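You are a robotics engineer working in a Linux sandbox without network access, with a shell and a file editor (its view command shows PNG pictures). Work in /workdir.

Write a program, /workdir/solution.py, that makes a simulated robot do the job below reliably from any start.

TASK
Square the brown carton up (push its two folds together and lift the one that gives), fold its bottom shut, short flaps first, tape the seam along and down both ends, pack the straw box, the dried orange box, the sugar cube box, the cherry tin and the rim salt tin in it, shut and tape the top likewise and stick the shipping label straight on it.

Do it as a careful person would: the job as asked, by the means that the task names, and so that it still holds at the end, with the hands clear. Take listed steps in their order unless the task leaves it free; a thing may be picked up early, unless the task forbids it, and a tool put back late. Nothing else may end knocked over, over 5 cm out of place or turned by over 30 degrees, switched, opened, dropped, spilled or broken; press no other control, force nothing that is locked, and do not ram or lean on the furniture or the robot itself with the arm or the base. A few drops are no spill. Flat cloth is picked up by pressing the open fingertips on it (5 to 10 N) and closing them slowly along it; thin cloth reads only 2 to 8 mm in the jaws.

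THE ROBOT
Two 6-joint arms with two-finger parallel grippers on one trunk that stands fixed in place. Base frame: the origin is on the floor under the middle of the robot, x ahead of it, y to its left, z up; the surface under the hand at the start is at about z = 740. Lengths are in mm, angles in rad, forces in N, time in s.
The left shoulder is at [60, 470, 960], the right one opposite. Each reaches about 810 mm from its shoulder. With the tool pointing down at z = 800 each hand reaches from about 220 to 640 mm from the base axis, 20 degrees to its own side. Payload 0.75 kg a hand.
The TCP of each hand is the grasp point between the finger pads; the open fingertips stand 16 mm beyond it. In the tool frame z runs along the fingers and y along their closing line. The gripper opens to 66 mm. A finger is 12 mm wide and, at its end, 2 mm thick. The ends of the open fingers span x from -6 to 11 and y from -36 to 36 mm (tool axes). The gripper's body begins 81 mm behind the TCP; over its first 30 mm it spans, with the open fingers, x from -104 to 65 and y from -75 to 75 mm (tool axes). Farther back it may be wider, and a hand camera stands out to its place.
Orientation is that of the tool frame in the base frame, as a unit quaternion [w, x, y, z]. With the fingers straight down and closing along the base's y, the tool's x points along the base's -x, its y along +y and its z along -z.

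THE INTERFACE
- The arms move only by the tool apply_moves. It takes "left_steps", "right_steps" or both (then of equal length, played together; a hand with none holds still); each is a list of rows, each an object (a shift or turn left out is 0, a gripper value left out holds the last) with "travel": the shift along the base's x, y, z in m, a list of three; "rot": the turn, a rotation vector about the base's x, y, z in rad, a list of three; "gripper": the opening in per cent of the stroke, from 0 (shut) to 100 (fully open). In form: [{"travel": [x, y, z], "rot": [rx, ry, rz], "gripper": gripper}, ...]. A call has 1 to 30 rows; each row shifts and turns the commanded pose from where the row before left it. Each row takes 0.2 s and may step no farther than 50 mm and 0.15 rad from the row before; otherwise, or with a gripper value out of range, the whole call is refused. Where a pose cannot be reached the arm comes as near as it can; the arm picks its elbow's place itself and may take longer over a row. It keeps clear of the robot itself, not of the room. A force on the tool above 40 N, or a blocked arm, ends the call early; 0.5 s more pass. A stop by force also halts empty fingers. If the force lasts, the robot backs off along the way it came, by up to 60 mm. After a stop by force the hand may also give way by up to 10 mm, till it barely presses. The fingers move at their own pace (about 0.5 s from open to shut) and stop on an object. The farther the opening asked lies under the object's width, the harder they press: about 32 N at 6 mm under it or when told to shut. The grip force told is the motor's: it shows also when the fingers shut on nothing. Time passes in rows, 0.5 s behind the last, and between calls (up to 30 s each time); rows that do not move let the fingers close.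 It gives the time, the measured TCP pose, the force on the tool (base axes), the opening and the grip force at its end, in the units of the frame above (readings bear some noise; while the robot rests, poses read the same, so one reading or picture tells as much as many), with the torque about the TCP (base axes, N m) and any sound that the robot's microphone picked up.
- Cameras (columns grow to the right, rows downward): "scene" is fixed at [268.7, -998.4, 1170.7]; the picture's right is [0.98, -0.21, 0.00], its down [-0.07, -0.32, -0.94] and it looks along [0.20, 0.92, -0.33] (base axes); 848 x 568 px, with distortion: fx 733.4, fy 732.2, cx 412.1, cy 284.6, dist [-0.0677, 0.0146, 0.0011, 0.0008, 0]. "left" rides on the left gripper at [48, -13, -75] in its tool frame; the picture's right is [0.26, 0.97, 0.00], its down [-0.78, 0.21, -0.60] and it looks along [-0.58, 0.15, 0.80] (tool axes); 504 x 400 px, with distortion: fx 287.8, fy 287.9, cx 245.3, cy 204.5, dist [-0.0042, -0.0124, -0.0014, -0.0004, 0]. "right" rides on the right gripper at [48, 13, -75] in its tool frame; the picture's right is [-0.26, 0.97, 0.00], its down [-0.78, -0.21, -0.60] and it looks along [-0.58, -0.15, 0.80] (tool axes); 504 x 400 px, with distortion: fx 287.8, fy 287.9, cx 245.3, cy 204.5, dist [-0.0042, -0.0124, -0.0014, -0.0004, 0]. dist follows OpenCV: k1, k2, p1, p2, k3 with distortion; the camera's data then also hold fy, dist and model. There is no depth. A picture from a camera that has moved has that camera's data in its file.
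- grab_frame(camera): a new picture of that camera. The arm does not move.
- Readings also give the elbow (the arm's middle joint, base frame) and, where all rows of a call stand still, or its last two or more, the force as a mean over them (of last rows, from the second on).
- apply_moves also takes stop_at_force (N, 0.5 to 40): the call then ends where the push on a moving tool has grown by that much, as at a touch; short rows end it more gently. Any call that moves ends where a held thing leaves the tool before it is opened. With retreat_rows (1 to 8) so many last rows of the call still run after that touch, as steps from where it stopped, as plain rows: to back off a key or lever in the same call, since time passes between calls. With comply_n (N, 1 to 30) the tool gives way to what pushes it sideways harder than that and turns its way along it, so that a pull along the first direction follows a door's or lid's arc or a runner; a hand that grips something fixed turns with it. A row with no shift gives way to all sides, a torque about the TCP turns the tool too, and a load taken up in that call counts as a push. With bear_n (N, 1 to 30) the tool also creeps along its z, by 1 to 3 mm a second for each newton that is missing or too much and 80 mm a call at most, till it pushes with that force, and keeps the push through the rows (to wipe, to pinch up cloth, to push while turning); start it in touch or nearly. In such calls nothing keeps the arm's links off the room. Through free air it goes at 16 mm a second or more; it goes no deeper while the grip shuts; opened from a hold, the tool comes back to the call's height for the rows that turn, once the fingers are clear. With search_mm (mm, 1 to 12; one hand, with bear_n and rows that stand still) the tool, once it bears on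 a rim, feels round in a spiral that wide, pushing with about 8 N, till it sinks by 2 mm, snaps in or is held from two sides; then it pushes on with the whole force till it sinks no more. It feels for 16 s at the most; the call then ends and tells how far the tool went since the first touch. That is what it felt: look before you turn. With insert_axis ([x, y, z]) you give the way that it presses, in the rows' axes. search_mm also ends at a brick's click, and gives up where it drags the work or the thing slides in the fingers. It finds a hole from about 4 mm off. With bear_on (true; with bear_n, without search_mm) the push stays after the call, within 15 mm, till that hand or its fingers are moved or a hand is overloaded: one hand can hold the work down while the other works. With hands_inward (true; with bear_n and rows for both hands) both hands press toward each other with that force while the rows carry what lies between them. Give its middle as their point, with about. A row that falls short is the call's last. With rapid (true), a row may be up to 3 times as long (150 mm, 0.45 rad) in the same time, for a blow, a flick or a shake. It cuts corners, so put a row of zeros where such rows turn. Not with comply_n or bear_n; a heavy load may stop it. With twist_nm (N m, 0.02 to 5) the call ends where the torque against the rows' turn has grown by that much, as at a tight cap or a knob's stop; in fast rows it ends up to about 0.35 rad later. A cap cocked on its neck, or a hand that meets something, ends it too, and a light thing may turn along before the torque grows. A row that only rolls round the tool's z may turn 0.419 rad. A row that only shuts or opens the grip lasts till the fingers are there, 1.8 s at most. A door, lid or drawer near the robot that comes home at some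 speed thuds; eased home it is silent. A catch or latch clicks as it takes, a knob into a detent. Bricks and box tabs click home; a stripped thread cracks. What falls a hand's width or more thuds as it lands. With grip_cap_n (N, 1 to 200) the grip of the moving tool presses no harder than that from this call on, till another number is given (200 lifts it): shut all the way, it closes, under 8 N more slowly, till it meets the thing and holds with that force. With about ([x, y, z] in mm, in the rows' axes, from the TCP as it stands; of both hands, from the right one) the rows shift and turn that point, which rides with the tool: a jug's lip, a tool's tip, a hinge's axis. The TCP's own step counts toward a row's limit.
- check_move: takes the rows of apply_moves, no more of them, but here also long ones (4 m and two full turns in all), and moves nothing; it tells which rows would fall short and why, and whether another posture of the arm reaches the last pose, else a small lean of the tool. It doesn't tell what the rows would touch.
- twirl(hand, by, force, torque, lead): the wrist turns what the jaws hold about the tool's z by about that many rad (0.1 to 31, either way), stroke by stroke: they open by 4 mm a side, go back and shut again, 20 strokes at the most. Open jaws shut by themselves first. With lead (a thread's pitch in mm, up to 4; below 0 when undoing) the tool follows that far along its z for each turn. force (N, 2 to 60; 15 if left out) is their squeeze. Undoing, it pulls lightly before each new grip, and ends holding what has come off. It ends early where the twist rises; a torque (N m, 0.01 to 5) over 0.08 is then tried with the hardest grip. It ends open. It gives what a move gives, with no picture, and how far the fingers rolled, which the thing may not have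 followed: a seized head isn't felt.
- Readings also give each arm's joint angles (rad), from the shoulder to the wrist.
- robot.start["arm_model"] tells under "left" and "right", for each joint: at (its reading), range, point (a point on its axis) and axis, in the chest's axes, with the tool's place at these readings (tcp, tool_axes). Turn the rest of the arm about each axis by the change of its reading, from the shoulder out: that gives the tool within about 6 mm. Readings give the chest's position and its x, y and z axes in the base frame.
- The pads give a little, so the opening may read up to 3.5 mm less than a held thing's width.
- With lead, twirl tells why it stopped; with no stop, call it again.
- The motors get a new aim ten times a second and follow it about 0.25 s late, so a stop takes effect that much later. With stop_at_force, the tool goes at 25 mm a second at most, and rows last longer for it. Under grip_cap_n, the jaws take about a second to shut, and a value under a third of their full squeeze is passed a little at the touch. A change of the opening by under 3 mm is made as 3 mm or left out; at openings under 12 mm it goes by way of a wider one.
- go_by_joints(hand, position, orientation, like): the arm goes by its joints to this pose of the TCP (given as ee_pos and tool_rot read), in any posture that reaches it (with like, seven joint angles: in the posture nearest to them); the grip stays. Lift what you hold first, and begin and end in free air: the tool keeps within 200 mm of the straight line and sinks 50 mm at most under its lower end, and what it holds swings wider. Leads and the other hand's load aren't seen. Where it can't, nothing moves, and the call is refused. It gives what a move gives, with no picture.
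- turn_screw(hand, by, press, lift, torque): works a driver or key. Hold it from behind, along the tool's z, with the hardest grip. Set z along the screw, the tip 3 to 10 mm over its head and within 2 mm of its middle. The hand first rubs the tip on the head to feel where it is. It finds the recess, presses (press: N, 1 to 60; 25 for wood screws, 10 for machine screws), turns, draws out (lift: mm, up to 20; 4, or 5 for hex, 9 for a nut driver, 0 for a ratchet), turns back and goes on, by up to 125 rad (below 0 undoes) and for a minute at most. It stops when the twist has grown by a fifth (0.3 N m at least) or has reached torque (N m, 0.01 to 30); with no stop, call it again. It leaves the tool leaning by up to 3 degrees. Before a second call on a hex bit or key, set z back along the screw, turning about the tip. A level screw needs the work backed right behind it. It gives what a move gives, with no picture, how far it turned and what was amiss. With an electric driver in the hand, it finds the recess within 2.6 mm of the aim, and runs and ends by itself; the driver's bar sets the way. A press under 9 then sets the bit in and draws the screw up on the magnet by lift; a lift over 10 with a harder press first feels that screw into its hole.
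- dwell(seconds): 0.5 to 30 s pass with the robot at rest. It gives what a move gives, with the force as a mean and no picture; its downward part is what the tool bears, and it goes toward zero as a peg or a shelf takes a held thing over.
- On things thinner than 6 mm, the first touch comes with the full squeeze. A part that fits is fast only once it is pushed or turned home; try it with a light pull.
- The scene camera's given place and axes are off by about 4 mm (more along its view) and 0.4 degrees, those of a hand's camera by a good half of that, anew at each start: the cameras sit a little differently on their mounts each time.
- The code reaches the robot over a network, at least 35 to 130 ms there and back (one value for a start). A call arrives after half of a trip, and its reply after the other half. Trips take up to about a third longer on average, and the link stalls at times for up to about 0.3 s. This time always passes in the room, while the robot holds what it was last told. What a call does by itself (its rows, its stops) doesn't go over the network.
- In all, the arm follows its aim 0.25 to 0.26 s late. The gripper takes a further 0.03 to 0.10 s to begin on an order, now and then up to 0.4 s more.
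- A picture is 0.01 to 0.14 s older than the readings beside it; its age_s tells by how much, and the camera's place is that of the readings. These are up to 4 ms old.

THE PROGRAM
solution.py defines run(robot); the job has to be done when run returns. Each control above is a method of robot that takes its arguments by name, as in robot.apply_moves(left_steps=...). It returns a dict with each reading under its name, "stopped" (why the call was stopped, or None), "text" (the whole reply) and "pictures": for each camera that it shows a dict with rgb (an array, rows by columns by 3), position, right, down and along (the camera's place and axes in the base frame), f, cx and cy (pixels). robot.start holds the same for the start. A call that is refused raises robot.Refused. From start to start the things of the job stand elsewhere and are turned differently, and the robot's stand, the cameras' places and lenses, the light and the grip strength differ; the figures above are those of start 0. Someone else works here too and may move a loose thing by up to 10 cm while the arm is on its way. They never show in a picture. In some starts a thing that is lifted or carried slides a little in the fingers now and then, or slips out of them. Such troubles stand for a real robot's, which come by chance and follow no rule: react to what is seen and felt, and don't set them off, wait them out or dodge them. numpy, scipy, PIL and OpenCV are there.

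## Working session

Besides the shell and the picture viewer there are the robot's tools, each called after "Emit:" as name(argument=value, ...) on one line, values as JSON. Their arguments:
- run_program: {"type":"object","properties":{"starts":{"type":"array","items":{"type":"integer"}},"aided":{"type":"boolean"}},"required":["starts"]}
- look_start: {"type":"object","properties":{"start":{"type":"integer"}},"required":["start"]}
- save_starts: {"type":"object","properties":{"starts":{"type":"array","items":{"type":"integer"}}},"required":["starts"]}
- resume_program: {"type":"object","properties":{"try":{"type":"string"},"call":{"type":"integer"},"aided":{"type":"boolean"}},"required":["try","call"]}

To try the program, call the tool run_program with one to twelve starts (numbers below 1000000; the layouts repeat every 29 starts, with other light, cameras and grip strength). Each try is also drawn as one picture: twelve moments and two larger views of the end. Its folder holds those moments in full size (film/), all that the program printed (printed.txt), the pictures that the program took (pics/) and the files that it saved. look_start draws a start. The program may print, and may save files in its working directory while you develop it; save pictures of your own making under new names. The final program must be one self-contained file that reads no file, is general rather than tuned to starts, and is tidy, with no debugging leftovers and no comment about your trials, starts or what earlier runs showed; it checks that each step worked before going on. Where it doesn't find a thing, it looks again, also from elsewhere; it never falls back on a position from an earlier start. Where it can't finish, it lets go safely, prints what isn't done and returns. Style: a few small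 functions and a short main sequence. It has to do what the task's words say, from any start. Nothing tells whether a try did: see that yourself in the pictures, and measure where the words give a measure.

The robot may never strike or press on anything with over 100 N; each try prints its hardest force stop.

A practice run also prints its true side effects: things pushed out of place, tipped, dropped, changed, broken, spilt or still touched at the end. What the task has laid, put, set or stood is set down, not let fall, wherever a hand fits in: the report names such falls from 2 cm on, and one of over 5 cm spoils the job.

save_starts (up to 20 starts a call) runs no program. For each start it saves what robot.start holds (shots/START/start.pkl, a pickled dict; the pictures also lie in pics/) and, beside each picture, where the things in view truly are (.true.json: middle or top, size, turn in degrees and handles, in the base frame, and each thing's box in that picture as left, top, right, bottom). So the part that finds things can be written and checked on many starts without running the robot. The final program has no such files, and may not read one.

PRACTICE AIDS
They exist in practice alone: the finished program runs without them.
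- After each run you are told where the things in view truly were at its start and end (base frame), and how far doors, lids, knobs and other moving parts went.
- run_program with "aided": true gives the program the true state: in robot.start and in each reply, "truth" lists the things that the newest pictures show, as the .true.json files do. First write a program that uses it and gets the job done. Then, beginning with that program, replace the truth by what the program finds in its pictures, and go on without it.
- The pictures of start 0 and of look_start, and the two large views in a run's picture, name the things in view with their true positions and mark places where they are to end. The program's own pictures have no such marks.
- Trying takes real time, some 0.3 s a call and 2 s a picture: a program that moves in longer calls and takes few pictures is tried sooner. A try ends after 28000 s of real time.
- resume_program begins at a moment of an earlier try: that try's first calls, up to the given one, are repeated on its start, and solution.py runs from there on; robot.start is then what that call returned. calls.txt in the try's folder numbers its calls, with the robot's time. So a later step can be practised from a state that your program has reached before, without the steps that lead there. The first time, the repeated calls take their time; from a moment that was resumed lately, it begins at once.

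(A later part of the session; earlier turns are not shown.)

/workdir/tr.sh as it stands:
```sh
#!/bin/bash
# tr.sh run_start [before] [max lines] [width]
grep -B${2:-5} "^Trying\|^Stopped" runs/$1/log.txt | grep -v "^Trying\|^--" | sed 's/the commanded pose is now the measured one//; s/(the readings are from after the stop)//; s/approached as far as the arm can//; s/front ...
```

```bash
cd /workdir; sed -n '/== mark cleared/,$p' runs/094_start46/log.txt | sed -n 14,75p | cut -c1-210
```

```text
#167  l p[517 253 757] e[ 3.9 15.4 -4.8] er[ 1.2 -0.2  0.5] F[13 16 -9] w0.0 q[0.3 0.8 1.4 0.4 1.  1.3]
#167  r p[ 411 -135  854] e[ 4.4 -7.8 -3.7] er[-1.7 -0.1  1.1] F[ -6 -21  -3] w65.9 q[ 0.7  0.4  1.9  0.1  0.4 -1.4]
apart 21.852653486124844
Trying again, as the carton's folds did not give.
#178 located [429.3  34.  745.7] -19.3 sq 1.4 [] m 0.9 | #178  front [460.0, 117.0, 742.0] -109.0 0 in [418.0, 132.0, 828.0] -109.0 lw=2.0 rw=2.0
#187 down -1.1000000000000005 front [461.0, 121.0, 742.0] -109.0 0 in [419.0, 135.0, 829.0] -109.0 lw=2.0 rw=2.0
#190 25 front [466.0, 125.0, 742.0] -109.0 0 in [424.0, 139.0, 829.0] -109.0 lw=21.9 rw=21.9
#191 35 front [466.0, 127.0, 742.0] -109.0 0 in [424.0, 140.0, 829.0] -109.0 lw=34.1 rw=34.1
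#191  l p[519 248 758] e[ 1.6  6.9 -2.9] er[0.6 0.1 0.3] F[ 8 12 -7] w0.0 q[0.3 0.8 1.4 0.4 1.  1.3]
#191  r p[ 416 -124  866] e[ 6.2 -0.1  8.4] er[ 0.2 -1.2  0.9] F[ -5 -16   2] w65.9 q[ 0.8  0.4  1.9  0.1  0.4 -1.4]
apart 5.056672779180818
#193 85 front [425.0, 3.0, 745.0] -110.0 1 in [382.0, 16.0, 831.0] -110.0 lw=87.4 rw=87.4
#193  r p[ 408 -124  945] e[ 4.2  2.1 14.1] er[ 1.5 -1.4 -0.3] F[-2 -2  4] w65.5 q[ 0.8  0.2  1.8  0.   0.6 -1.5]
#195 back front [424.0, 0.0, 744.0] -110.0 1 in [382.0, 13.0, 831.0] -110.0 lw=37.7 rw=37.7
#200 located [393.4 -74.6 785.5] -20.2 sq 29.5 [] m 0.88 | #200  front [422.0, -3.0, 742.0] -110.0 0 in [380.0, 12.0, 828.0] -110.0 lw=30.3 rw=30.3
#207 85 front [420.0, -10.0, 742.0] -112.0 0 in [379.0, 6.0, 829.0] -112.0 lw=86.9 rw=86.9
#207  r p[ 403 -132  924] e[-0.7 -1.2  0.4] er[-0.1 -0.1 -0.1] F[-7 -8  0] w65.9 q[ 0.8  0.2  1.9  0.   0.5 -1.4]
#210 105 front [421.0, -9.0, 742.0] -112.0 0 in [380.0, 8.0, 829.0] -112.0 lw=107.9 rw=107.9
#212 135 front [421.0, -10.0, 742.0] -113.0 0 in [380.0, 8.0, 828.0] -113.0 fT=1 lw=135.0 rw=135.0
#212  r p[439 -25 870] e[0.7 0.5 8. ] er[ 0.4 -0.5  0.1] F[ -8 -14   6] w65.9 q[ 1.   0.8  1.1 -0.5  1.1 -0.9]
#219 located [418.6  -9.2 828.4] -23.3 sq 93.5 [] m 0.83 | #219  front [419.0, -12.0, 742.0] -113.0 0 in [378.0, 6.0, 828.0] -113.0 lw=93.6 rw=93.6
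== mark square at call 219
#220 above =
#224 near =
#226 grip front [423.0, -5.0, 742.0] -114.0 0 in [382.0, 13.0, 828.0] -114.0 lw=90.6 rw=90.5
#227 lifted front [419.0, -5.0, 830.0] -114.0 1 in [379.0, 14.0, 916.0] -114.0 lw=90.3 rw=90.3
#227  l p[460 125 971] e[ 1.6  1.3 -2.8] er[0.1 0.3 0.3] F[ 6 12 -7] w0.0 q[ 0.4  0.5  1.7  1.5  1.1 -2.1]
#227  r p[ 355 -133  968] e[-1.5  2.7  0.3] er[0.2 0.  0.5] F[ -6 -12  -9] w65.9 q[ 0.7  0.1  2.4  2.8  0.9 -0.6]
  #228 >> ['heard: thud']
#228 turned front [365.0, 45.0, 742.0] -137.0 0 in [334.0, 78.0, 828.0] -137.0 lw=81.6 rw=81.6
#229 turned front [365.0, 45.0, 742.0] -137.0 0 in [334.0, 78.0, 828.0] -137.0 lw=81.6
#230 down front [367.0, 44.0, 742.0] -138.0 0 in [337.0, 77.0, 829.0] -138.0 lw=76.4
#230  l p[446 100 892] e[ -8.6 -11.8   4.2] er[-0.5  0.2 -1.4] F[-4  2  3] w0.0 q[ 0.4  0.7  1.8  1.6  1.1 -2.4]
#230  r p[ 459 -155  887] e[-6.2 13.3  5.2] er[ 0.6 -0.6  1.3] F[-6 -3  4] w65.9 q[0.3 0.8 1.6 1.5 1.4 1.5]
#232 free front [368.0, 44.0, 742.0] -138.0 0 in [338.0, 78.0, 829.0] -138.0 lw=76.3
Trying again, as the carton was not found where it should be.
#250 located [349.9  28.1 826.3] -47.7 sq 76.7 [] m 0.79 | #250  front [368.0, 44.0, 742.0] -138.0 0 in [339.0, 78.0, 828.0] -138.0 lw=76.4 rw=76.4
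#252 above front [368.0, 44.0, 742.0] -138.0 0 in [339.0, 78.0, 828.0] -138.0 lw=76.4 rB=2 rw=76.4
  #253 >> ["right hand out of reach, approached as far as the arm can: row 6 (row 6: the arm would meet the robot's body; short by 10.0 mm and 0.0 rad)"]
Trying again, as a move was cut short (out of reach).
#263 located [351.5  27.3 826.3] -47.6 sq 76.6 [] m 0.65 | #263  front [369.0, 44.0, 742.0] -138.0 0 in [339.0, 78.0, 828.0] -138.0 lw=76.4 rB=2 rw=76.4
#265 above =
  #266 >> ["right hand out of reach, approached as far as the arm can: row 6 (row 6: the arm would meet the robot's body; short by 10.0 mm and 0.0 rad)"]
Stopped, as a move was cut short (out of reach). Not done: squaring the carton up; shutting and taping the bottom; turning the carton upright; packing the five things; shutting and taping the top; sticking the 
DONE
```

```bash
cd /workdir; for s in 29 31 34 35 38 41 45 46 48 51 52 56; do echo "== $s"; sed -n '/== mark cleared/,/== mark stood/p' runs/094_start$s/log.txt | grep -E "located|^apart| down -?[0-9]|lifted|turned" | sed -E 's/\| #[0-9]+ //; s/\[\] m [0-9.]+//; s/in \[[^]]*\] [-0-9.]+//; s/rw=[0-9.]+//' | cut -c1-100 | tr '\n' ';' | sed 's/  */ /g'; echo; done
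```

```text
== 29
#122 located [480.2 -52.1 746.1] -0.0 sq 1.7 front [475.0, 35.0, 742.0] -90.0 0 lw=2.0 ;#136 down -4.5 front [475.0, 39.0, 742.0] -90.0 0 lw=2.0 ;apart 6.999661436967233;#149 located [482.2 -79.2 781.2] -1.2 sq 26.3 front [479.0, -2.0, 742.0] -91.0 0 lw=27.1 ;#168 located [487.7 -12.7 828.4] -4.4 sq 93.5 front [482.0, -16.0, 742.0] -95.0 0 lw=93.6 ;#176 lifted front [483.0, -12.0, 829.0] -95.0 1 lw=89.9 ;#177 turned front [387.0, -22.0, 856.0] -92.0 45 lw=91.6 ;#178 turned front [327.0, -35.0, 917.0] -87.0 90 lw=90.7 ;#184 located [420.6 -31.6 877. ] 3.9 sq 0 =;
== 31
#90 located [474.6 -4.7 746.2] -0.9 sq 1.7 front [475.0, 85.0, 742.0] -90.0 0 lw=2.0 ;#103 down -4.5 front [475.0, 89.0, 742.0] -90.0 0 lw=2.0 ;apart 1.7358700724153693;#116 located [475.6 -80.5 783. ] -1.5 sq 27.6 front [478.0, -1.0, 742.0] -91.0 0 lw=27.7 ;#133 located [480.5 -9.3 828.4] -6.1 sq 93.5 front [481.0, -10.0, 742.0] -95.0 0 lw=93.5 ;#141 lifted front [480.0, -4.0, 830.0] -96.0 1 lw=91.0 ;#142 turned front [387.0, -16.0, 858.0] -91.0 45 lw=90.7 ;#143 turned front [328.0, -32.0, 919.0] -87.0 89 lw=90.4 ;#149 located [415.1 -31.4 877. ] 3.8 sq 0 =;
== 34
#120 located [378.2 66.7 746.7] 16.0 sq 2.1 front [356.0, 146.0, 742.0] -75.0 0 lw=2.0;#129 down 0.5999999999999996 front [355.0, 151.0, 742.0] -75.0 0 lw=2.0;apart 1.168157253310371;#142 located [396.9 -6.3 783.7] 16.5 sq 28.1 front [376.0, 62.0, 742.0] -74.0 0 lw=28.3;#158 located [374.6 63.5 828.4] 13.9 sq 93.5 front [376.0, 56.0, 742.0] -77.0 0 lw=93.5 ;#166 lifted front [373.0, 61.0, 830.0] -77.0 1 lw=90.2 ;#167 turned front [330.0, 19.0, 857.0] -83.0 45 lw=90.4 ;#168 turned front [320.0, -16.0, 923.0] -88.0 90 lw=90.1 ;#174 located [409.8 -11.1 877. ] 3.3 sq 0 =;
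== 35
#100 located [ 425.7 -135.1 746.7] 13.6 sq 2.1 front [402.0, -54.0, 742.0] -77.0 0 lw=2.0;#112 down -2.8000000000000007 front [401.0, -50.0, 742.0] -77.0 0 lw=2.0;apart 17.86833098332249;#127 located [ 426.8 -127.8 746.6] 13.2 sq 2.0 front [404.0, -47.0, 742.0] -77.0 0 lw=2.0;#138 down -1.1000000000000005 front [403.0, -42.0, 742.0] -77.0 0 lw=2.0;apart 0.5843550959577537;#151 located [ 422.3 -112.5 784.4] 13.1 sq 28.7 front [402.0, -42.0, 742.0] -77.0 0 lw=28.5 ;#168 located [407.9 -26.9 828.4] 11.4 sq 93.5 front [406.0, -34.0, 742.0] -79.0 0 lw=93.6 ;#176 lifted front [406.0, -26.0, 831.0] -78.0 0 lw=88.7 ;#177 turned front [345.0, -32.0, 857.0] -81.0 44 lw=87.2 ;#178 turned front [319.0, -32.0, 918.0] -86.0 89 lw=87.6 ;#184 located [412.1 -28. 877. ] 5.0 sq 0 =;
== 38
#89 located [522.3 99.6 747.5] -0.0 sq 2.6 front [525.0, 185.0, 742.0] -90.0 0 lw=2.0;#101 down -2.8000000000000007 front [524.0, 188.0, 742.0] -89.0 0 lw=2.0;apart 2.9459103576908423;#114 located [524.9 -32. 793.9] 3.3 sq 36.3 front [524.0, 36.0, 742.0] -87.0 0 lB=-1 lw=35.7 rB=;#131 located [527.8 -42.9 828.4] 2.4 sq 93.5 front [531.0, -49.0, 742.0] -88.0 0 lB=-1 lw=93.8 rB;#139 located [524.6 23.7 828.4] 2.2 sq 93.8 front [528.0, 18.0, 742.0] -88.0 0 lB=-1 lw=93.8 rB=;#146 lifted front [527.0, 24.0, 832.0] -88.0 0 lB=-1 lw=90.6 rB=1 rT=1 ;#147 turned front [435.0, 4.0, 858.0] -88.0 44 lB=-1 lw=91.4 rB=1 rT=1 ;#148 turned front [379.0, -16.0, 919.0] -88.0 89 lB=-1 lw=91.9 rB=1 rT=1 ;#154 located [463.1 -10.2 877. ] 2.6 sq 0 front [379.0, -15.0, 876.0] -87.0 90 lB=-1 lw=90.6 rB=1;
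== 41
#87 located [ 463.8 -133. 746.8] -14.4 sq 2.2 front [483.0, -50.0, 742.0] -105.0 0 lw=2.0 ;#100 down -6.200000000000001 front [484.0, -47.0, 742.0] -104.0 0 lw=2.0 ;apart 9.109440662087826;#113 located [ 466.2 -118.7 783.6] -14.8 sq 28.1 front [484.0, -47.0, 742.0] -105.0 0 lw=28.2 ;#132 located [489.3 -37.5 828.4] -16.9 sq 93.5 front [487.0, -44.0, 742.0] -107.0 0 lw=93.4 ;#140 lifted front [489.0, -37.0, 831.0] -108.0 1 lw=88.8 ;#141 turned front [388.0, -34.0, 857.0] -99.0 45 lw=92.4 ;#142 turned front [324.0, -37.0, 918.0] -90.0 89 lw=94.4 ;#148 located [411.7 -30.2 877. ] 2.9 sq 0 =;
== 45
#96 located [396.3 -30.1 746.6] -4.0 sq 2.0 front [395.0, 58.0, 742.0] -93.0 0 lw=2.0 ;#108 down -2.8000000000000007 front [396.0, 61.0, 742.0] -93.0 0 lw=2.0 ;apart 21.977034508729567;#123 located [402.3 -26.6 747.3] -4.5 sq 2.5 front [402.0, 61.0, 742.0] -94.0 0 lw=2.0 ;#134 down -2.8000000000000007 front [403.0, 64.0, 742.0] -94.0 0 lw=2.0 ;apart 17.832078227841233;#149 located [407.6 -23.7 746.6] -5.6 sq 2.0 front [409.0, 64.0, 742.0] -95.0 0 lw=2.0 ;#160 down -4.5 front [409.0, 67.0, 742.0] -95.0 0 lw=2.0 ;apart 6.350050397665652;#173 located [408.5 -49.3 783.1] -6.1 sq 27.7 front [410.0, 28.0, 742.0] -96.0 0 lw=27.6 ;#190 located [418.8 24. 828.4] -7.4 sq 93.6 front [412.0, 21.0, 742.0] -97.0 0 lw=93.6 ;#195 lifted front [413.0, 26.0, 830.0] -97.0 0 lw=90.1 ;#196 turned front [349.0, 0.0, 858.0] -91.0 45 lw=89.1 ;#197 turned front [319.0, -33.0, 919.0] -86.0 89 lw=89.3 ;#203 located [412.6 -31.5 877. ] 4.5 sq 0 =;
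== 46
#127 located [419.1 27.1 745.7] -17.7 sq 1.4 front [448.0, 111.0, 742.0] -108.0 0 lw=2.0 ;#139 down -4.5 front [449.0, 116.0, 742.0] -108.0 0 lw=2.0 ;apart 18.41764478469658;#154 located [425.6 30.7 745.6] -19.1 sq 1.4 front [456.0, 114.0, 742.0] -109.0 0 lw=2.0 ;#163 down 0.5999999999999996 front [457.0, 118.0, 742.0] -109.0 0 lw=2.0 ;apart 21.852653486124844;#178 located [429.3 34. 745.7] -19.3 sq 1.4 front [460.0, 117.0, 742.0] -109.0 0 lw=2.0 ;#187 down -1.1000000000000005 front [461.0, 121.0, 742.0] -109.0 0 lw=2.0 ;apart 5.056672779180818;#200 located [393.4 -74.6 785.5] -20.2 sq 29.5 front [422.0, -3.0, 742.0] -110.0 0 lw=30.3 ;#219 located [418.6 -9.2 828.4] -23.3 sq 93.5 front [419.0, -12.0, 742.0] -113.0 0 lw=93.6 ;#227 lifted front [419.0, -5.0, 830.0] -114.0 1 lw=90.3 ;#228 turned front [365.0, 45.0, 742.0] -137.0 0 lw=81.6 ;#229 turned front [365.0, 45.0, 742.0] -137.0 0 lw=81.6;#250 located [349.9 28.1 826.3] -47.7 sq 76.7 front [368.0, 44.0, 742.0] -138.0 0 lw=76.4 ;#263 located [351.5 27.3 826.3] -47.6 sq 76.6 front [369.0, 44.0, 742.0] -138.0 0 lw=76.4 rB=2 ;
== 48
#113 located [375.8 -99.2 747.5] 0.2 sq 2.6 front [375.0, -15.0, 742.0] -90.0 0 lw=2.0 ;#124 down -2.8000000000000007 front [375.0, -11.0, 742.0] -90.0 0 lw=2.0 ;apart 5.395366760114661;#137 located [380.4 -81.6 783. ] -0.9 sq 27.6 front [381.0, -8.0, 742.0] -91.0 0 lw=28.3 ;#154 located [385.3 1. 828.4] -2.8 sq 93.6 front [385.0, -5.0, 742.0] -93.0 0 lw=93.6 ;#160 lifted front [387.0, 1.0, 833.0] -93.0 0 lw=89.1 ;#161 turned front [337.0, -13.0, 858.0] -89.0 45 lw=87.9 ;#162 turned front [323.0, -31.0, 921.0] -87.0 90 lw=87.9 ;#168 located [410.8 -29. 877. ] 4.0 sq 0 =;
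== 51
#118 located [381.3 -17.8 746.5] -1.0 sq 1.9 front [384.0, 65.0, 742.0] -91.0 0 lw=2.0 ;#129 down -1.1000000000000005 front [384.0, 69.0, 742.0] -91.0 0 lw=2.0 ;apart 4.441901351202843;#142 located [379.7 -33.2 782.9] -1.3 sq 27.6 front [383.0, 39.0, 742.0] -91.0 0 lw=27.6 ;#160 located [383.1 49.3 828.5] -3.3 sq 93.3 front [385.0, 42.0, 742.0] -94.0 0 lw=93.6 ;#166 lifted front [387.0, 48.0, 832.0] -94.0 0 lw=89.3 ;#167 turned front [338.0, 7.0, 858.0] -90.0 44 lw=89.4 ;#168 turned front [324.0, -36.0, 920.0] -87.0 89 lw=89.3 ;#174 located [411.5 -30.3 877. ] 4.4 sq 0 =;
== 52
#75 located [432. -29.1 747.3] 10.4 sq 2.5 front [419.0, 48.0, 742.0] -80.0 0 lw=2.0;#84 down -1.1000000000000005 front [419.0, 53.0, 742.0] -80.0 0 lw=2.0;apart 14.859138294438887;#100 located [450.4 5.7 747.1] 14.1 sq 2.3 front [433.0, 81.0, 742.0] -77.0 0 lw=2.0;#109 down -1.1000000000000005 front [432.0, 87.0, 742.0] -77.0 0 lw=2.0;apart 13.878022681735965;#125 located [463.9 36.1 746.9] 16.6 sq 2.2 front [443.0, 110.0, 742.0] -74.0 0 lw=2.0;#135 down -1.1000000000000005 front [442.0, 116.0, 742.0] -74.0 0 lw=2.0;apart 13.917634497489455;#151 located [475.2 41.5 746.7] 17.3 sq 2.1 front [453.0, 115.0, 742.0] -73.0 0 lw=2.0;#161 down -1.1000000000000005 front [452.0, 120.0, 742.0] -73.0 0 lw=2.0;apart -6.223131160300579;#174 located [511.7 -72. 782.3] 17.2 sq 27.1 front [491.0, -7.0, 742.0] -73.0 0 lw=27.1;#192 located [489.3 8.4 828.5] 13.1 sq 93.1 front [493.0, -4.0, 742.0] -78.0 0 lw=93.3 ;#200 lifted front [492.0, 3.0, 831.0] -78.0 1 lw=88.1 ;#201 turned front [391.0, -20.0, 859.0] -81.0 45 lw=87.7 ;#202 turned front [325.0, -35.0, 922.0] -87.0 90 lw=87.7 ;#208 located [409.5 -28.8 877. ] 5.1 sq 0 =;
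== 56
#94 located [424.6 -0.7 745.9] 0.2 sq 1.6 front [425.0, 85.0, 742.0] -90.0 0 lw=2.0 ;#105 down -4.5 front [425.0, 88.0, 742.0] -90.0 0 lw=2.0 ;apart 20.89190193892148;#120 located [429.2 3.5 746.1] -0.7 sq 1.7 front [431.0, 89.0, 742.0] -91.0 0 lw=2.0 ;#130 down -2.8000000000000007 front [431.0, 92.0, 742.0] -91.0 0 lw=2.0 ;apart 3.7528796137206974;#143 located [430.1 -52. 782.5] -0.7 sq 27.2 front [432.0, 23.0, 742.0] -91.0 0 lw=28.1 ;#161 located [433.3 21.8 828.4] -3.7 sq 93.6 front [434.0, 16.0, 742.0] -94.0 0 lw=93.6 ;#169 lifted front [436.0, 23.0, 829.0] -94.0 1 lw=88.6 ;#170 turned front [361.0, -4.0, 858.0] -91.0 45 lw=89.9 ;#171 turned front [323.0, -31.0, 920.0] -88.0 90 lw=89.5 ;#177 located [411.6 -30.5 877. ] 4.1 sq 0 =;
```

```bash
cd /workdir; ./tr.sh 094_start34 9 75 200
```

```text
#61 cherry seen true [316, 348, 760] -109.0 tilt 0  est [314.7 350.2  68.5] score 0.33 m 0.41
#63 rim sa seen true [555, 379, 754] 66.0 tilt 0  est [553.2 381.8  -8. ] score 0.45 m 0.59
#65 tape g seen true [493, -229, 769] -6.0 tilt 0  est [ 494.6 -226.    -4.7] score 0.87 m 0.96
#67 shippi seen true [615, -415, 815] -103.0 tilt 0  est [ 618.5 -410.4  -12. ] score 0.90 m 0.95
== mark bench at call 67
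#70 cherry seen true [316, 348, 760] -109.0 tilt 0  est [313.9 344.5 102.5] score 0.24 m 0.42
#78 cherry seen true [316, 348, 760] -109.0 tilt 0  est [316.1 348.8 -33.5] score 0.65 m 0.53
#88 cherry seen true [316, 348, 760] -109.0 tilt 0  est [313.5 349.1 -32.1] score 0.89 m 0.68
#96 cherry seen true [316, 348, 760] -109.0 tilt 0  est [314.9 349.6 -19.2] score 0.85 m 0.65
#178 above =
#182 near =
#183 fold [320, -17, 876] -87.0 90 in [406, -12, 921] -87.0 lB=124 lw=89.1 rB=126 rw=89.1
#185 off [320, -17, 876] -87.0 90 in [407, -12, 921] -87.0 lB=75 lw=89.1 rB=77 rw=89.1
== mark short at call 185
#188 located [407.8 -10.9 877. ] 3.3 sq 90.9 [ 0 78  0 78] m 0.8 | #188  =
#194 pinched 2.5 [319, -16, 876] -87.0 90 in [406, -12, 921] -87.0 lB=75 lw=89.0 rB=77
#198 swivelled [322, -129, 876] -31.0 90 in [367, -55, 921] -31.0 kT=-2 lB=75 lw=87.7 rB=77
  #199 >> ["left hand out of reach, : row 1 (row 1: the arm can't take that pose from this posture; short by 0.0 mm and 0.052 rad)"]
#274 second shut [317, -131, 876] -33.0 90 in [365, -58, 921] -33.0 kB=90 fB=88 lB=90 lw=87.7 rB=90 rw=87.7
#276 left off [318, -131, 876] -33.0 90 in [365, -58, 921] -33.0 kB=90 fB=88 lB=90 lw=87.7 rB=90 rw=87.7
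#280 clamped [318, -130, 876] -33.0 90 in [366, -57, 921] -33.0 kB=90 fB=90 lB=90 lw=87.7 rB=90 rw=87.7
#280  l p[325 -22 937] e[-1.  -1.8  4.9] er[-1.   0.   0.2] F[ 3 -3 21] w0.0 q[0.9 0.4 1.8 1.8 0.7 0.9]
#282 off [318, -130, 876] -33.0 90 in [366, -57, 921] -33.0 kB=90 fB=90 lB=90 lw=87.7 rB=90
== mark long at call 282
#286 located [369.7 -56.7 877. ] 56.7 sq 91.4 [90 90 90 90] m 0.68 | #286  =
#288 tape g seen true [493, -229, 769] -6.0 tilt 0 STALE est [ 494.8 -226.4   -4.8] score 0.87 m 0.96
  #291 >> ['stopped in row 5 (right hand): the force on the tool passed its limit at 40 N ; ']
#297 tape g seen true [493, -229, 769] -6.0 tilt 0 STALE est [ 494.6 -225.9   -4.7] score 0.87 m 0.96
  #301 >> ['stopped in row 1 (right hand): the force on the tool passed its limit at 43 N ; ']
#307 tape g seen true [493, -229, 769] -6.0 tilt 0 STALE est [ 494.6 -225.9   -4.8] score 0.87 m 0.96
  #311 >> ['stopped in row 1 (right hand): the force on the tool passed its limit at 41 N ; ']
#627 second shut [331, -129, 792] 147.0 90 in [378, -57, 748] 147.0 kT=90 fT=88 lT=90 lw=87.8 rB=90 rT=90 rw=87.8
#629 left off [331, -129, 792] 147.0 90 in [378, -57, 748] 147.0 kT=90 fT=88 lB=90 lT=90 lw=87.8 rT=90 rw=87.8
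#633 clamped [331, -129, 792] 147.0 90 in [378, -57, 748] 147.0 kT=90 fT=90 lT=90 lw=87.8 rB=90 rT=90 rw=87.8
#633  l p[332 -23 853] e[ 0.6 -3.2  4.9] er[-0.9  0.3  0.3] F[-5  5 19] w0.0 q[0.9 0.6 1.8 2.  0.7 0.7]
#635 off [331, -129, 792] 147.0 90 in [378, -57, 748] 147.0 kB=90 kT=89 fB=90 fT=90 rB=90 rT=90 rw=87.8
== mark long22 at call 635
#639 located [376.1 -53.8 792.8] 57.5 sq 87.6 [90 90 90 90] m 0.91 | #639  [331, -129, 792] 147.0 90 in [378, -57, 748] 147.0 kB=90 kT=89 fB=90 fT=90 lT=90 rT=90 rw=87.8
#641 tape g seen true [491, -231, 769] -5.0 tilt 0 STALE est [ 493.3 -228.1   -4.3] score 0.87 m 0.96
  #649 >> ['stopped in row 1 (right hand): the force on the tool passed its limit at 44 N ; ']
#655 tape g seen true [491, -231, 769] -5.0 tilt 0 STALE est [ 493.  -227.7   -4.3] score 0.87 m 0.96
  #662 >> ['stopped in row 1 (right hand): the force on the tool passed its limit at 42 N ; ']
#668 tape g seen true [491, -231, 769] -5.0 tilt 0 STALE est [ 493.2 -227.6   -4.3] score 0.87 m 0.96
  #678 >> ['stopped in row 1 (right hand): the force on the tool passed its limit at 44 N ; ']
#710 aside =
#719 drag [345, -129, 792] 154.0 90 in [384, -51, 748] 154.0 kB=90 kT=90 fT=55 lT=90 lw=87.8 rT=90 rw=87.8
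#720 second shut [345, -129, 792] 154.0 90 in [384, -51, 748] 154.0 kT=90 fT=88 lB=90 lT=90 lw=87.8 rT=90 rw=87.8
#722 left off =
#726 clamped =
#726  l p[334 -10 854] e[ 3.8 -1.8  5.9] er[-0.8 -0.4  0.3] F[ 0  3 18] w0.0 q[0.9 0.6 1.9 2.1 0.7 0.6]
#728 off [345, -129, 792] 154.0 90 in [384, -51, 748] 154.0 kB=90 kT=90 fB=90 fT=53 lT=90 rT=90 rw=87.8
== mark long222 at call 728
#732 located [381.1 -48.3 792.8] 64.1 sq 87.8 [50 80 50 80] m 0.89 | #732  =
#765 aside =
#774 drag [343, -126, 792] 154.0 90 in [380, -48, 748] 154.0 kB=90 kT=90 fT=54 lT=90 lw=87.8 rT=90 rw=87.8
#775 second shut [343, -126, 792] 154.0 90 in [380, -48, 748] 154.0 kT=90 fT=88 lB=90 lT=90 lw=87.8 rT=90 rw=87.8
#777 left off =
#781 clamped =
#781  l p[331  -8 853] e[ 4.2 -1.6  4.9] er[-1.  -0.1  0.7] F[-3  7 19] w0.0 q[0.9 0.6 1.9 2.2 0.7 0.5]
#783 off [343, -126, 792] 154.0 90 in [380, -48, 748] 154.0 kB=90 kT=90 fB=90 fT=53 lT=90 rT=90 rw=87.8
== mark long2222 at call 783
#787 located [378.2 -45.8 792.8] 64.5 sq 87.8 [50 80 50 80] m 0.89 | #787  =
Stopped, as a long flap did not stay shut. Not done: shutting and taping the top; sticking the label on.
```

View /workdir/runs/094_start34/film.png

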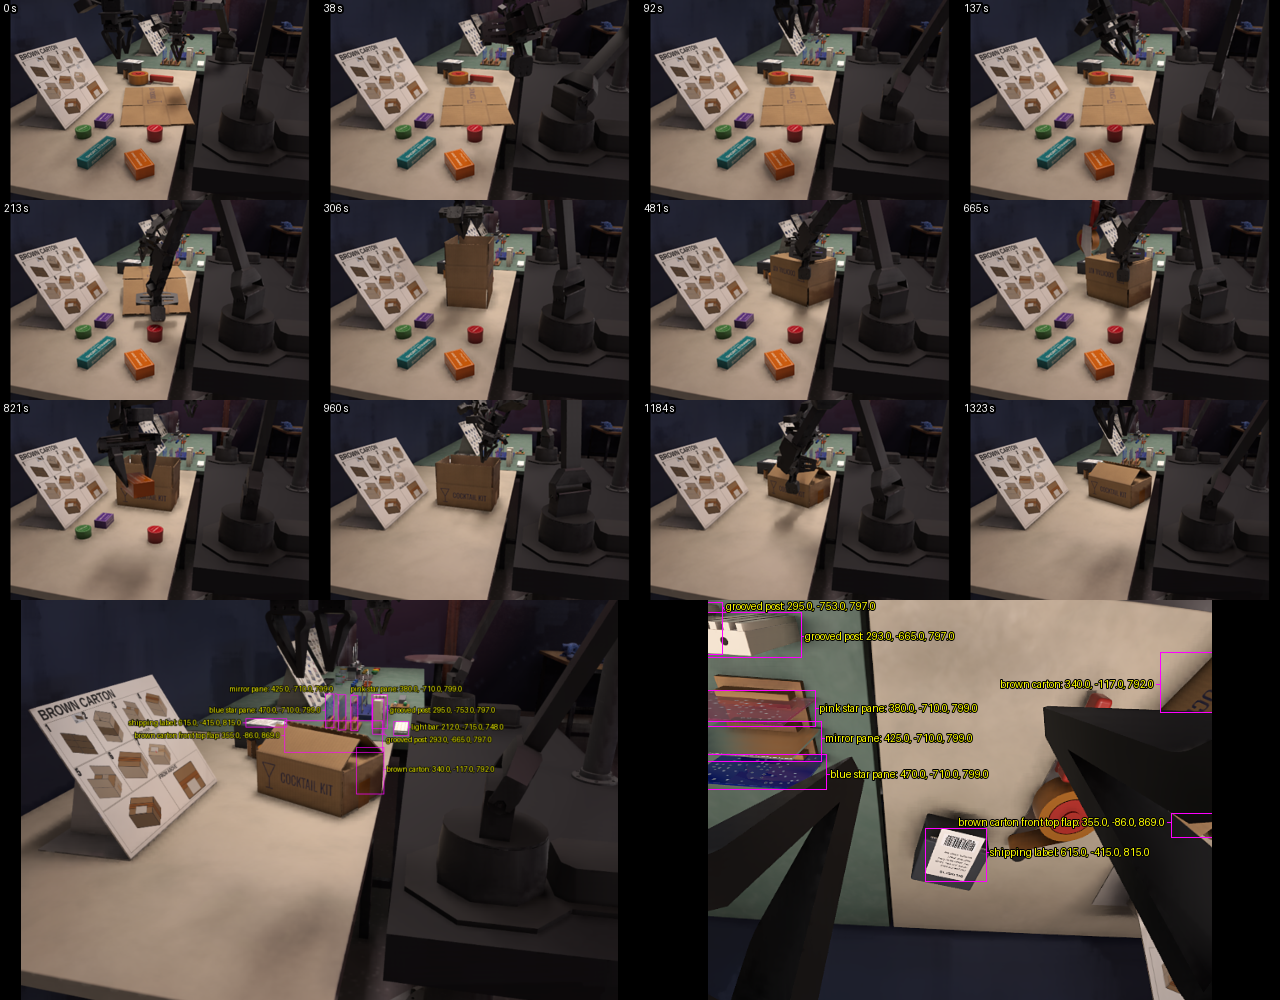

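```bash
cd /workdir; sed -n '/== mark long at/,/== mark gun at/p' runs/094_start34/log.txt | cut -c1-220; sed -n '/== mark long22 at/,/#690/p' runs/094_start34/log.txt | cut -c1-220 | head -24; sed -n 286,302p runs/094_start34/calls.txt | cut -c1-200
```

```text
== mark long at call 282
#286 located [369.7 -56.7 877. ] 56.7 sq 91.4 [90 90 90 90] m 0.68 | #286  =
#288 tape g seen true [493.0, -229.0, 769.0] -6.0 tilt 0 STALE est [ 494.8 -226.4   -4.8] score 0.87 m 0.96
  #291 >> ['stopped in row 5 (right hand): the force on the tool passed its limit at 40 N (the readings are from after the stop); the commanded pose is now the measured one']
Trying again, as a move was cut short (stopped in row 5 (right hand): the force on the tool passed its limit at 40 N (the readings are from after the stop); the commanded pose is now the measured one).
#297 tape g seen true [493.0, -229.0, 769.0] -6.0 tilt 0 STALE est [ 494.6 -225.9   -4.7] score 0.87 m 0.96
  #301 >> ['stopped in row 1 (right hand): the force on the tool passed its limit at 43 N (the readings are from after the stop); the commanded pose is now the measured one']
Trying again, as a move was cut short (stopped in row 1 (right hand): the force on the tool passed its limit at 43 N (the readings are from after the stop); the commanded pose is now the measured one).
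#307 tape g seen true [493.0, -229.0, 769.0] -6.0 tilt 0 STALE est [ 494.6 -225.9   -4.8] score 0.87 m 0.96
  #311 >> ['stopped in row 1 (right hand): the force on the tool passed its limit at 41 N (the readings are from after the stop); the commanded pose is now the measured one']
Trying again, as a move was cut short (stopped in row 1 (right hand): the force on the tool passed its limit at 41 N (the readings are from after the stop); the commanded pose is now the measured one).
#321 located [383.9 -27.8 877. ] 61.8 sq 91.8 [50 80 50 80] m 0.89 | #321  front [340.0, -104.0, 876.0] -28.0 90 in [381.0, -28.0, 921.0] -28.0 kB=53 fB=53 lB=89 lw=87.7 rB=89 rw=87.7
#322 above front [340.0, -104.0, 876.0] -28.0 90 in [381.0, -28.0, 921.0] -28.0 kB=53 fB=53 fT=-1 lB=89 lw=87.7 rB=89 rw=87.7
#327 wedged front [340.0, -104.0, 876.0] -28.0 90 in [381.0, -28.0, 921.0] -28.0 kB=53 fB=53 lB=89 lw=87.7 rB=89 rw=87.7
#330 drag front [339.0, -105.0, 876.0] -28.0 90 in [380.0, -29.0, 921.0] -28.0 kB=54 fB=53 lB=89 lw=87.7 rB=89 rw=87.7
#332 first shut front [333.0, -121.0, 876.0] -27.0 90 in [372.0, -44.0, 921.0] -27.0 kB=90 kT=-4 fB=53 lB=90 lw=87.7 rB=90
#337 helping front [333.0, -122.0, 876.0] -27.0 90 in [372.0, -45.0, 921.0] -27.0 kB=90 fB=53 lB=90 lw=87.7 rB=90 rw=87.7
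#343 aside front [333.0, -122.0, 876.0] -27.0 90 in [372.0, -44.0, 921.0] -27.0 kB=90 fB=53 lB=90 lw=87.7 rB=90 rw=87.7
#352 drag front [337.0, -114.0, 876.0] -27.0 90 in [376.0, -37.0, 921.0] -27.0 kB=90 fB=58 lB=90 lw=87.7 rB=90 rw=87.7
#353 second shut front [340.0, -109.0, 876.0] -27.0 90 in [379.0, -31.0, 921.0] -27.0 kB=90 fB=88 lB=90 lw=87.7 rB=90 rw=87.7
#355 left off =
#359 clamped front [339.0, -110.0, 876.0] -27.0 90 in [378.0, -32.0, 921.0] -27.0 kB=90 fB=90 lB=90 lw=87.7 rB=90 rw=87.7
#359  l p[333   3 937] e[-1.2 -2.2  4.7] er[-1.2  0.5  0.2] F[ 3 -4 22] w0.0 q[0.8 0.4 1.9 1.8 0.7 0.9]
#361 off front [339.0, -110.0, 876.0] -27.0 90 in [378.0, -32.0, 921.0] -27.0 kB=90 kT=5 fB=90 lB=90 lw=87.7 rB=90
== mark long2 at call 361
#365 located [381.2 -33.3 877. ] 63.9 sq 92.3 [90 90 90 90] m 0.83 | #365  =
#367 tape g seen true [493.0, -229.0, 769.0] -6.0 tilt 0 STALE est [ 494.9 -226.2   -4.8] score 0.87 m 0.96
#377 gripped gun [493.0, -229.0, 769.0] -6.0 0 740.0 grip at [-46.9 -12.3  -2.1] beta 12.1 w 21.9 F 13.5 e [1. 1. 0.] [-0.23  0.63 -2.26] 
#379 tight gun [523.0, -234.0, 835.0] -5.0 29 736.0 grip at [-51.9 -12.   -7. ] beta 40.1 w 21.9 F 32.9 e [-0. -1. -4.] [-0.15  0.9  -2.4 ] 
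#380 lifted gun [512.0, -233.0, 939.0] -6.0 55 796.0 grip at [-49.9 -11.8  -7.3] beta 41.2 w 21.9 F 32.7 e [ 1. -2. -4.] [ 0.13  1.8  -2.58] 
#382 hanging gun [410.0, -436.0, 1025.0] 86.0 91 871.0 grip at [-50.2 -20.5  -8.6] beta 41.1 w 21.9 F 32.6 e [ 1. -0. -5.] [ 0.9   1.25 -1.52] 
in hand (array([-50.74, -18.36,  -3.7 ,   0.1 ,  40.76]), np.float64(0.42934782608695654))
== mark gun at call 383
== mark long22 at call 635
#639 located [376.1 -53.8 792.8] 57.5 sq 87.6 [90 90 90 90] m 0.91 | #639  front [331.0, -129.0, 792.0] 147.0 90 in [378.0, -57.0, 748.0] 147.0 kB=90 kT=89 fB=90 fT=90 lT=90 rT=90 rw=87.8
#641 tape g seen true [491.0, -231.0, 769.0] -5.0 tilt 0 STALE est [ 493.3 -228.1   -4.3] score 0.87 m 0.96
  #649 >> ['stopped in row 1 (right hand): the force on the tool passed its limit at 44 N (the readings are from after the stop); the commanded pose is now the measured one']
Trying again, as a move was cut short (stopped in row 1 (right hand): the force on the tool passed its limit at 44 N (the readings are from after the stop); the commanded pose is now the measured one).
#655 tape g seen true [491.0, -231.0, 769.0] -5.0 tilt 0 STALE est [ 493.  -227.7   -4.3] score 0.87 m 0.96
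  #662 >> ['stopped in row 1 (right hand): the force on the tool passed its limit at 42 N (the readings are from after the stop); the commanded pose is now the measured one']
Trying again, as a move was cut short (stopped in row 1 (right hand): the force on the tool passed its limit at 42 N (the readings are from after the stop); the commanded pose is now the measured one).
#668 tape g seen true [491.0, -231.0, 769.0] -5.0 tilt 0 STALE est [ 493.2 -227.6   -4.3] score 0.87 m 0.96
  #678 >> ['stopped in row 1 (right hand): the force on the tool passed its limit at 44 N (the readings are from after the stop); the commanded pose is now the measured one']
Trying again, as a move was cut short (stopped in row 1 (right hand): the force on the tool passed its limit at 44 N (the readings are from after the stop); the commanded pose is now the measured one).
#688 located [380.5 -40.3 792.8] 62.8 sq 87.4 [50 80 50 80] m 0.84 | #688  front [343.0, -121.0, 792.0] 153.0 90 in [383.0, -44.0, 748.0] 153.0 kT=53 fT=53 lT=89 lw=87.7 rT=89 rw=87.7
#689 above front [343.0, -121.0, 792.0] 153.0 90 in [383.0, -44.0, 748.0] 153.0 kT=53 fB=90 fT=53 lT=89 lw=87.7 rT=89 rw=87.7
#693 wedged front [343.0, -121.0, 792.0] 153.0 90 in [383.0, -44.0, 748.0] 153.0 kB=90 kT=53 fT=53 lT=89 lw=87.7 rT=89 rw=87.7
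#696 drag front [343.0, -121.0, 792.0] 153.0 90 in [383.0, -44.0, 748.0] 153.0 kB=90 kT=53 fB=90 fT=53 lT=89 rT=89 rw=87.7
#698 first shut front [345.0, -128.0, 792.0] 154.0 90 in [383.0, -51.0, 748.0] 154.0 kB=90 kT=90 fB=90 fT=53 lT=90 rT=90 rw=87.7
#703 helping front [345.0, -129.0, 792.0] 154.0 90 in [384.0, -51.0, 748.0] 154.0 kB=90 kT=90 fT=53 lT=90 lw=87.8 rT=90 rw=87.8
#710 aside =
#719 drag front [345.0, -129.0, 792.0] 154.0 90 in [384.0, -51.0, 748.0] 154.0 kB=90 kT=90 fT=55 lT=90 lw=87.8 rT=90 rw=87.8
#720 second shut front [345.0, -129.0, 792.0] 154.0 90 in [384.0, -51.0, 748.0] 154.0 kT=90 fT=88 lB=90 lT=90 lw=87.8 rT=90 rw=87.8
#722 left off =
#726 clamped =
#726  l p[334 -10 854] e[ 3.8 -1.8  5.9] er[-0.8 -0.4  0.3] F[ 0  3 18] w0.0 q[0.9 0.6 1.9 2.1 0.7 0.6]
#728 off front [345.0, -129.0, 792.0] 154.0 90 in [384.0, -51.0, 748.0] 154.0 kB=90 kT=90 fB=90 fT=53 lT=90 rT=90 rw=87.8
286 489.9 s grab_frame
287 492.5 s apply_moves
288 492.6 s grab_frame
289 499.6 s apply_moves
290 501.2 s apply_moves
291 503.2 s apply_moves
292 504.6 s apply_moves
293 506.5 s apply_moves
294 508.9 s go_by_joints
295 510.3 s apply_moves
296 512.7 s apply_moves
297 512.8 s grab_frame
298 519.8 s apply_moves
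299 521.4 s apply_moves
300 523.0 s apply_moves
301 523.8 s apply_moves
302 525.6 s apply_moves
```

```bash
cd /workdir; ./tr.sh 094_start38 6 60 200; echo; ./tr.sh 094_start52 5 50 200 | grep -v "^apart\| down \| 25 \| 35 \|  l p\|  r p"
```

```text
#262 to [156 -35  38] beta 51 roller 148 -33 across 8 psi 37 F -11 -14 e [1. 1. 0.] #262  [396, -135, 876] -32.0 90 in [442, -62, 921] -32.0 kB=90 kT=3 fB=90 lB=90 lw=87.9 rB=90
  #263 >> ['heard: snap']
rips 8 True
#267 back gun [543, -221, 932] 2.0 63 781.0 grip at [-61.5 -12.7 -11. ] beta 49.4 w 21.6 F 31.2 e [ 1. -3.  2.] [ 0.08  1.93 -2.68] 
#268 nose down gun [600, -209, 840] 5.0 31 735.0 grip at [-63.1 -13.3  -7.6] beta 43.9 w 22.0 F 31.1 e [2. 2. 8.] [-0.11  0.97 -2.63] 
  #270 >> ['stopped in row 8 (right hand): the force on the tool passed its limit at 42 N ; ']
#275 back gun [537, -214, 930] 6.0 66 778.0 grip at [-60.8 -12.6 -11.4] beta 51.8 w 22.0 F 12.3 e [-2.  2.  1.] [ 0.09  1.93 -2.7 ] 
#276 nose down gun [600, -209, 838] 5.0 30 736.0 grip at [-63.2 -12.7  -6.8] beta 42.6 w 22.0 F 12.9 e [1. 3. 6.] [-0.1   0.97 -2.64] 
  #278 >> ['stopped in row 9 (right hand): the force on the tool passed its limit at 41 N ; ']
#321  l p[386 -18 938] e[ 0.8 -1.6  5.3] er[-1.   0.3  0.4] F[ 4 -3 22] w0.0 q[0.7 0.6 1.6 1.5 0.8 1.1]
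#323 off [382, -124, 876] -34.0 90 in [431, -52, 921] -34.0 kB=90 kT=2 fB=90 lB=90 lw=87.9 rB=90
== mark long2 at call 323
#327 located [431.2 -53.9 877. ] 55.4 sq 91.8 [90 90 90 90] m 0.91 | #327  =
#329 tape g seen true [570, -216, 769] -7.0 tilt 0 STALE est [ 567.7 -215.8   -7.3] score 0.89 m 0.98
  #333 >> ['stopped in row 1 (right hand): the force on the tool passed its limit at 47 N ; ']
#339 tape g seen true [570, -216, 769] -7.0 tilt 0 STALE est [ 567.4 -215.4   -7.3] score 0.88 m 0.98
  #343 >> ['stopped in row 1 (right hand): the force on the tool passed its limit at 42 N ; ']
#349 tape g seen true [570, -216, 769] -7.0 tilt 0 STALE est [ 567.3 -215.4   -7.3] score 0.89 m 0.97
  #353 >> ['stopped in row 1 (right hand): the force on the tool passed its limit at 46 N ; ']
#401  l p[385   6 937] e[-0.7 -1.8  4.5] er[-0.9  0.2  0.1] F[ 3 -3 21] w0.0 q[0.7 0.5 1.7 1.6 0.8 1.1]
#403 off [388, -100, 876] -31.0 90 in [433, -26, 921] -31.0 kB=90 kT=1 fB=90 lB=90 lw=87.9 rB=90
== mark long22 at call 403
#407 located [433.1 -28.5 877. ] 58.2 sq 91.6 [90 90 90 90] m 0.89 | #407  =
#409 tape g seen true [570, -216, 769] -7.0 tilt 0 STALE est [ 567.5 -215.6   -7.3] score 0.89 m 0.97
  #413 >> ['stopped in row 1 (right hand): the force on the tool passed its limit at 41 N ; ']
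#419 tape g seen true [570, -216, 769] -7.0 tilt 0 STALE est [ 567.7 -215.1   -7.3] score 0.88 m 0.97
  #423 >> ['stopped in row 1 (right hand): the force on the tool passed its limit at 42 N ; ']
#467 to [-136    8   12] beta 42 roller -99 10 across -14 psi 11 F -3 -7 e [ 41. -11.  -1.] #467  [359, -65, 876] -30.0 90 in [402, 11, 921] -30.0 kB=90 fB=90 lB=90 lw=87.9 rB=90 rw=87.9
#468 to [-152   55   10] beta 42 roller -162 58 across -0 psi 10 F -1 1 e [-2.  0. -3.] #468  =
#472 back gun [544, -218, 932] 5.0 58 786.0 grip at [-56.3 -13.5 -13.4] beta 43.0 w 21.6 F 30.4 e [-1. -2. -7.] [ 0.09  1.93 -2.7 ] 
#473 nose down gun [598, -212, 837] 5.0 30 735.0 grip at [-59.5 -13.8 -10.5] beta 42.0 w 22.0 F 30.8 e [ 1. -1.  0.] [-0.1   0.98 -2.64] 
#475 lying gun [565, -216, 769] 5.0 0 740.0 grip at [-55.2 -13.6  -2.2] beta 11.7 w 22.0 F 12.7 e [-1. -3. -2.] [-0.14  0.7  -2.56] 
#477 let go gun [565, -216, 769] 5.0 0 740.0 grip at [-56.5 -12.2 132.1] beta 11.0 w 46.0 F 0.1 e [ -2.  -0. -11.] [-0.1   1.04 -2.62] 
Stopped, as the tape did not catch. Not done: shutting and taping the bottom; turning the carton upright; packing the five things; shutting and taping the top; sticking the label on.

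  #90 >> ['stopped in row 12 (right hand): the arm was blocked (hand on something outside); ']
  #115 >> ['stopped in row 6 (left hand): the force on the tool passed its limit at 40 N ; ']
  #141 >> ['stopped in row 4 (left hand): the force on the tool passed its limit at 40 N ; ']
```

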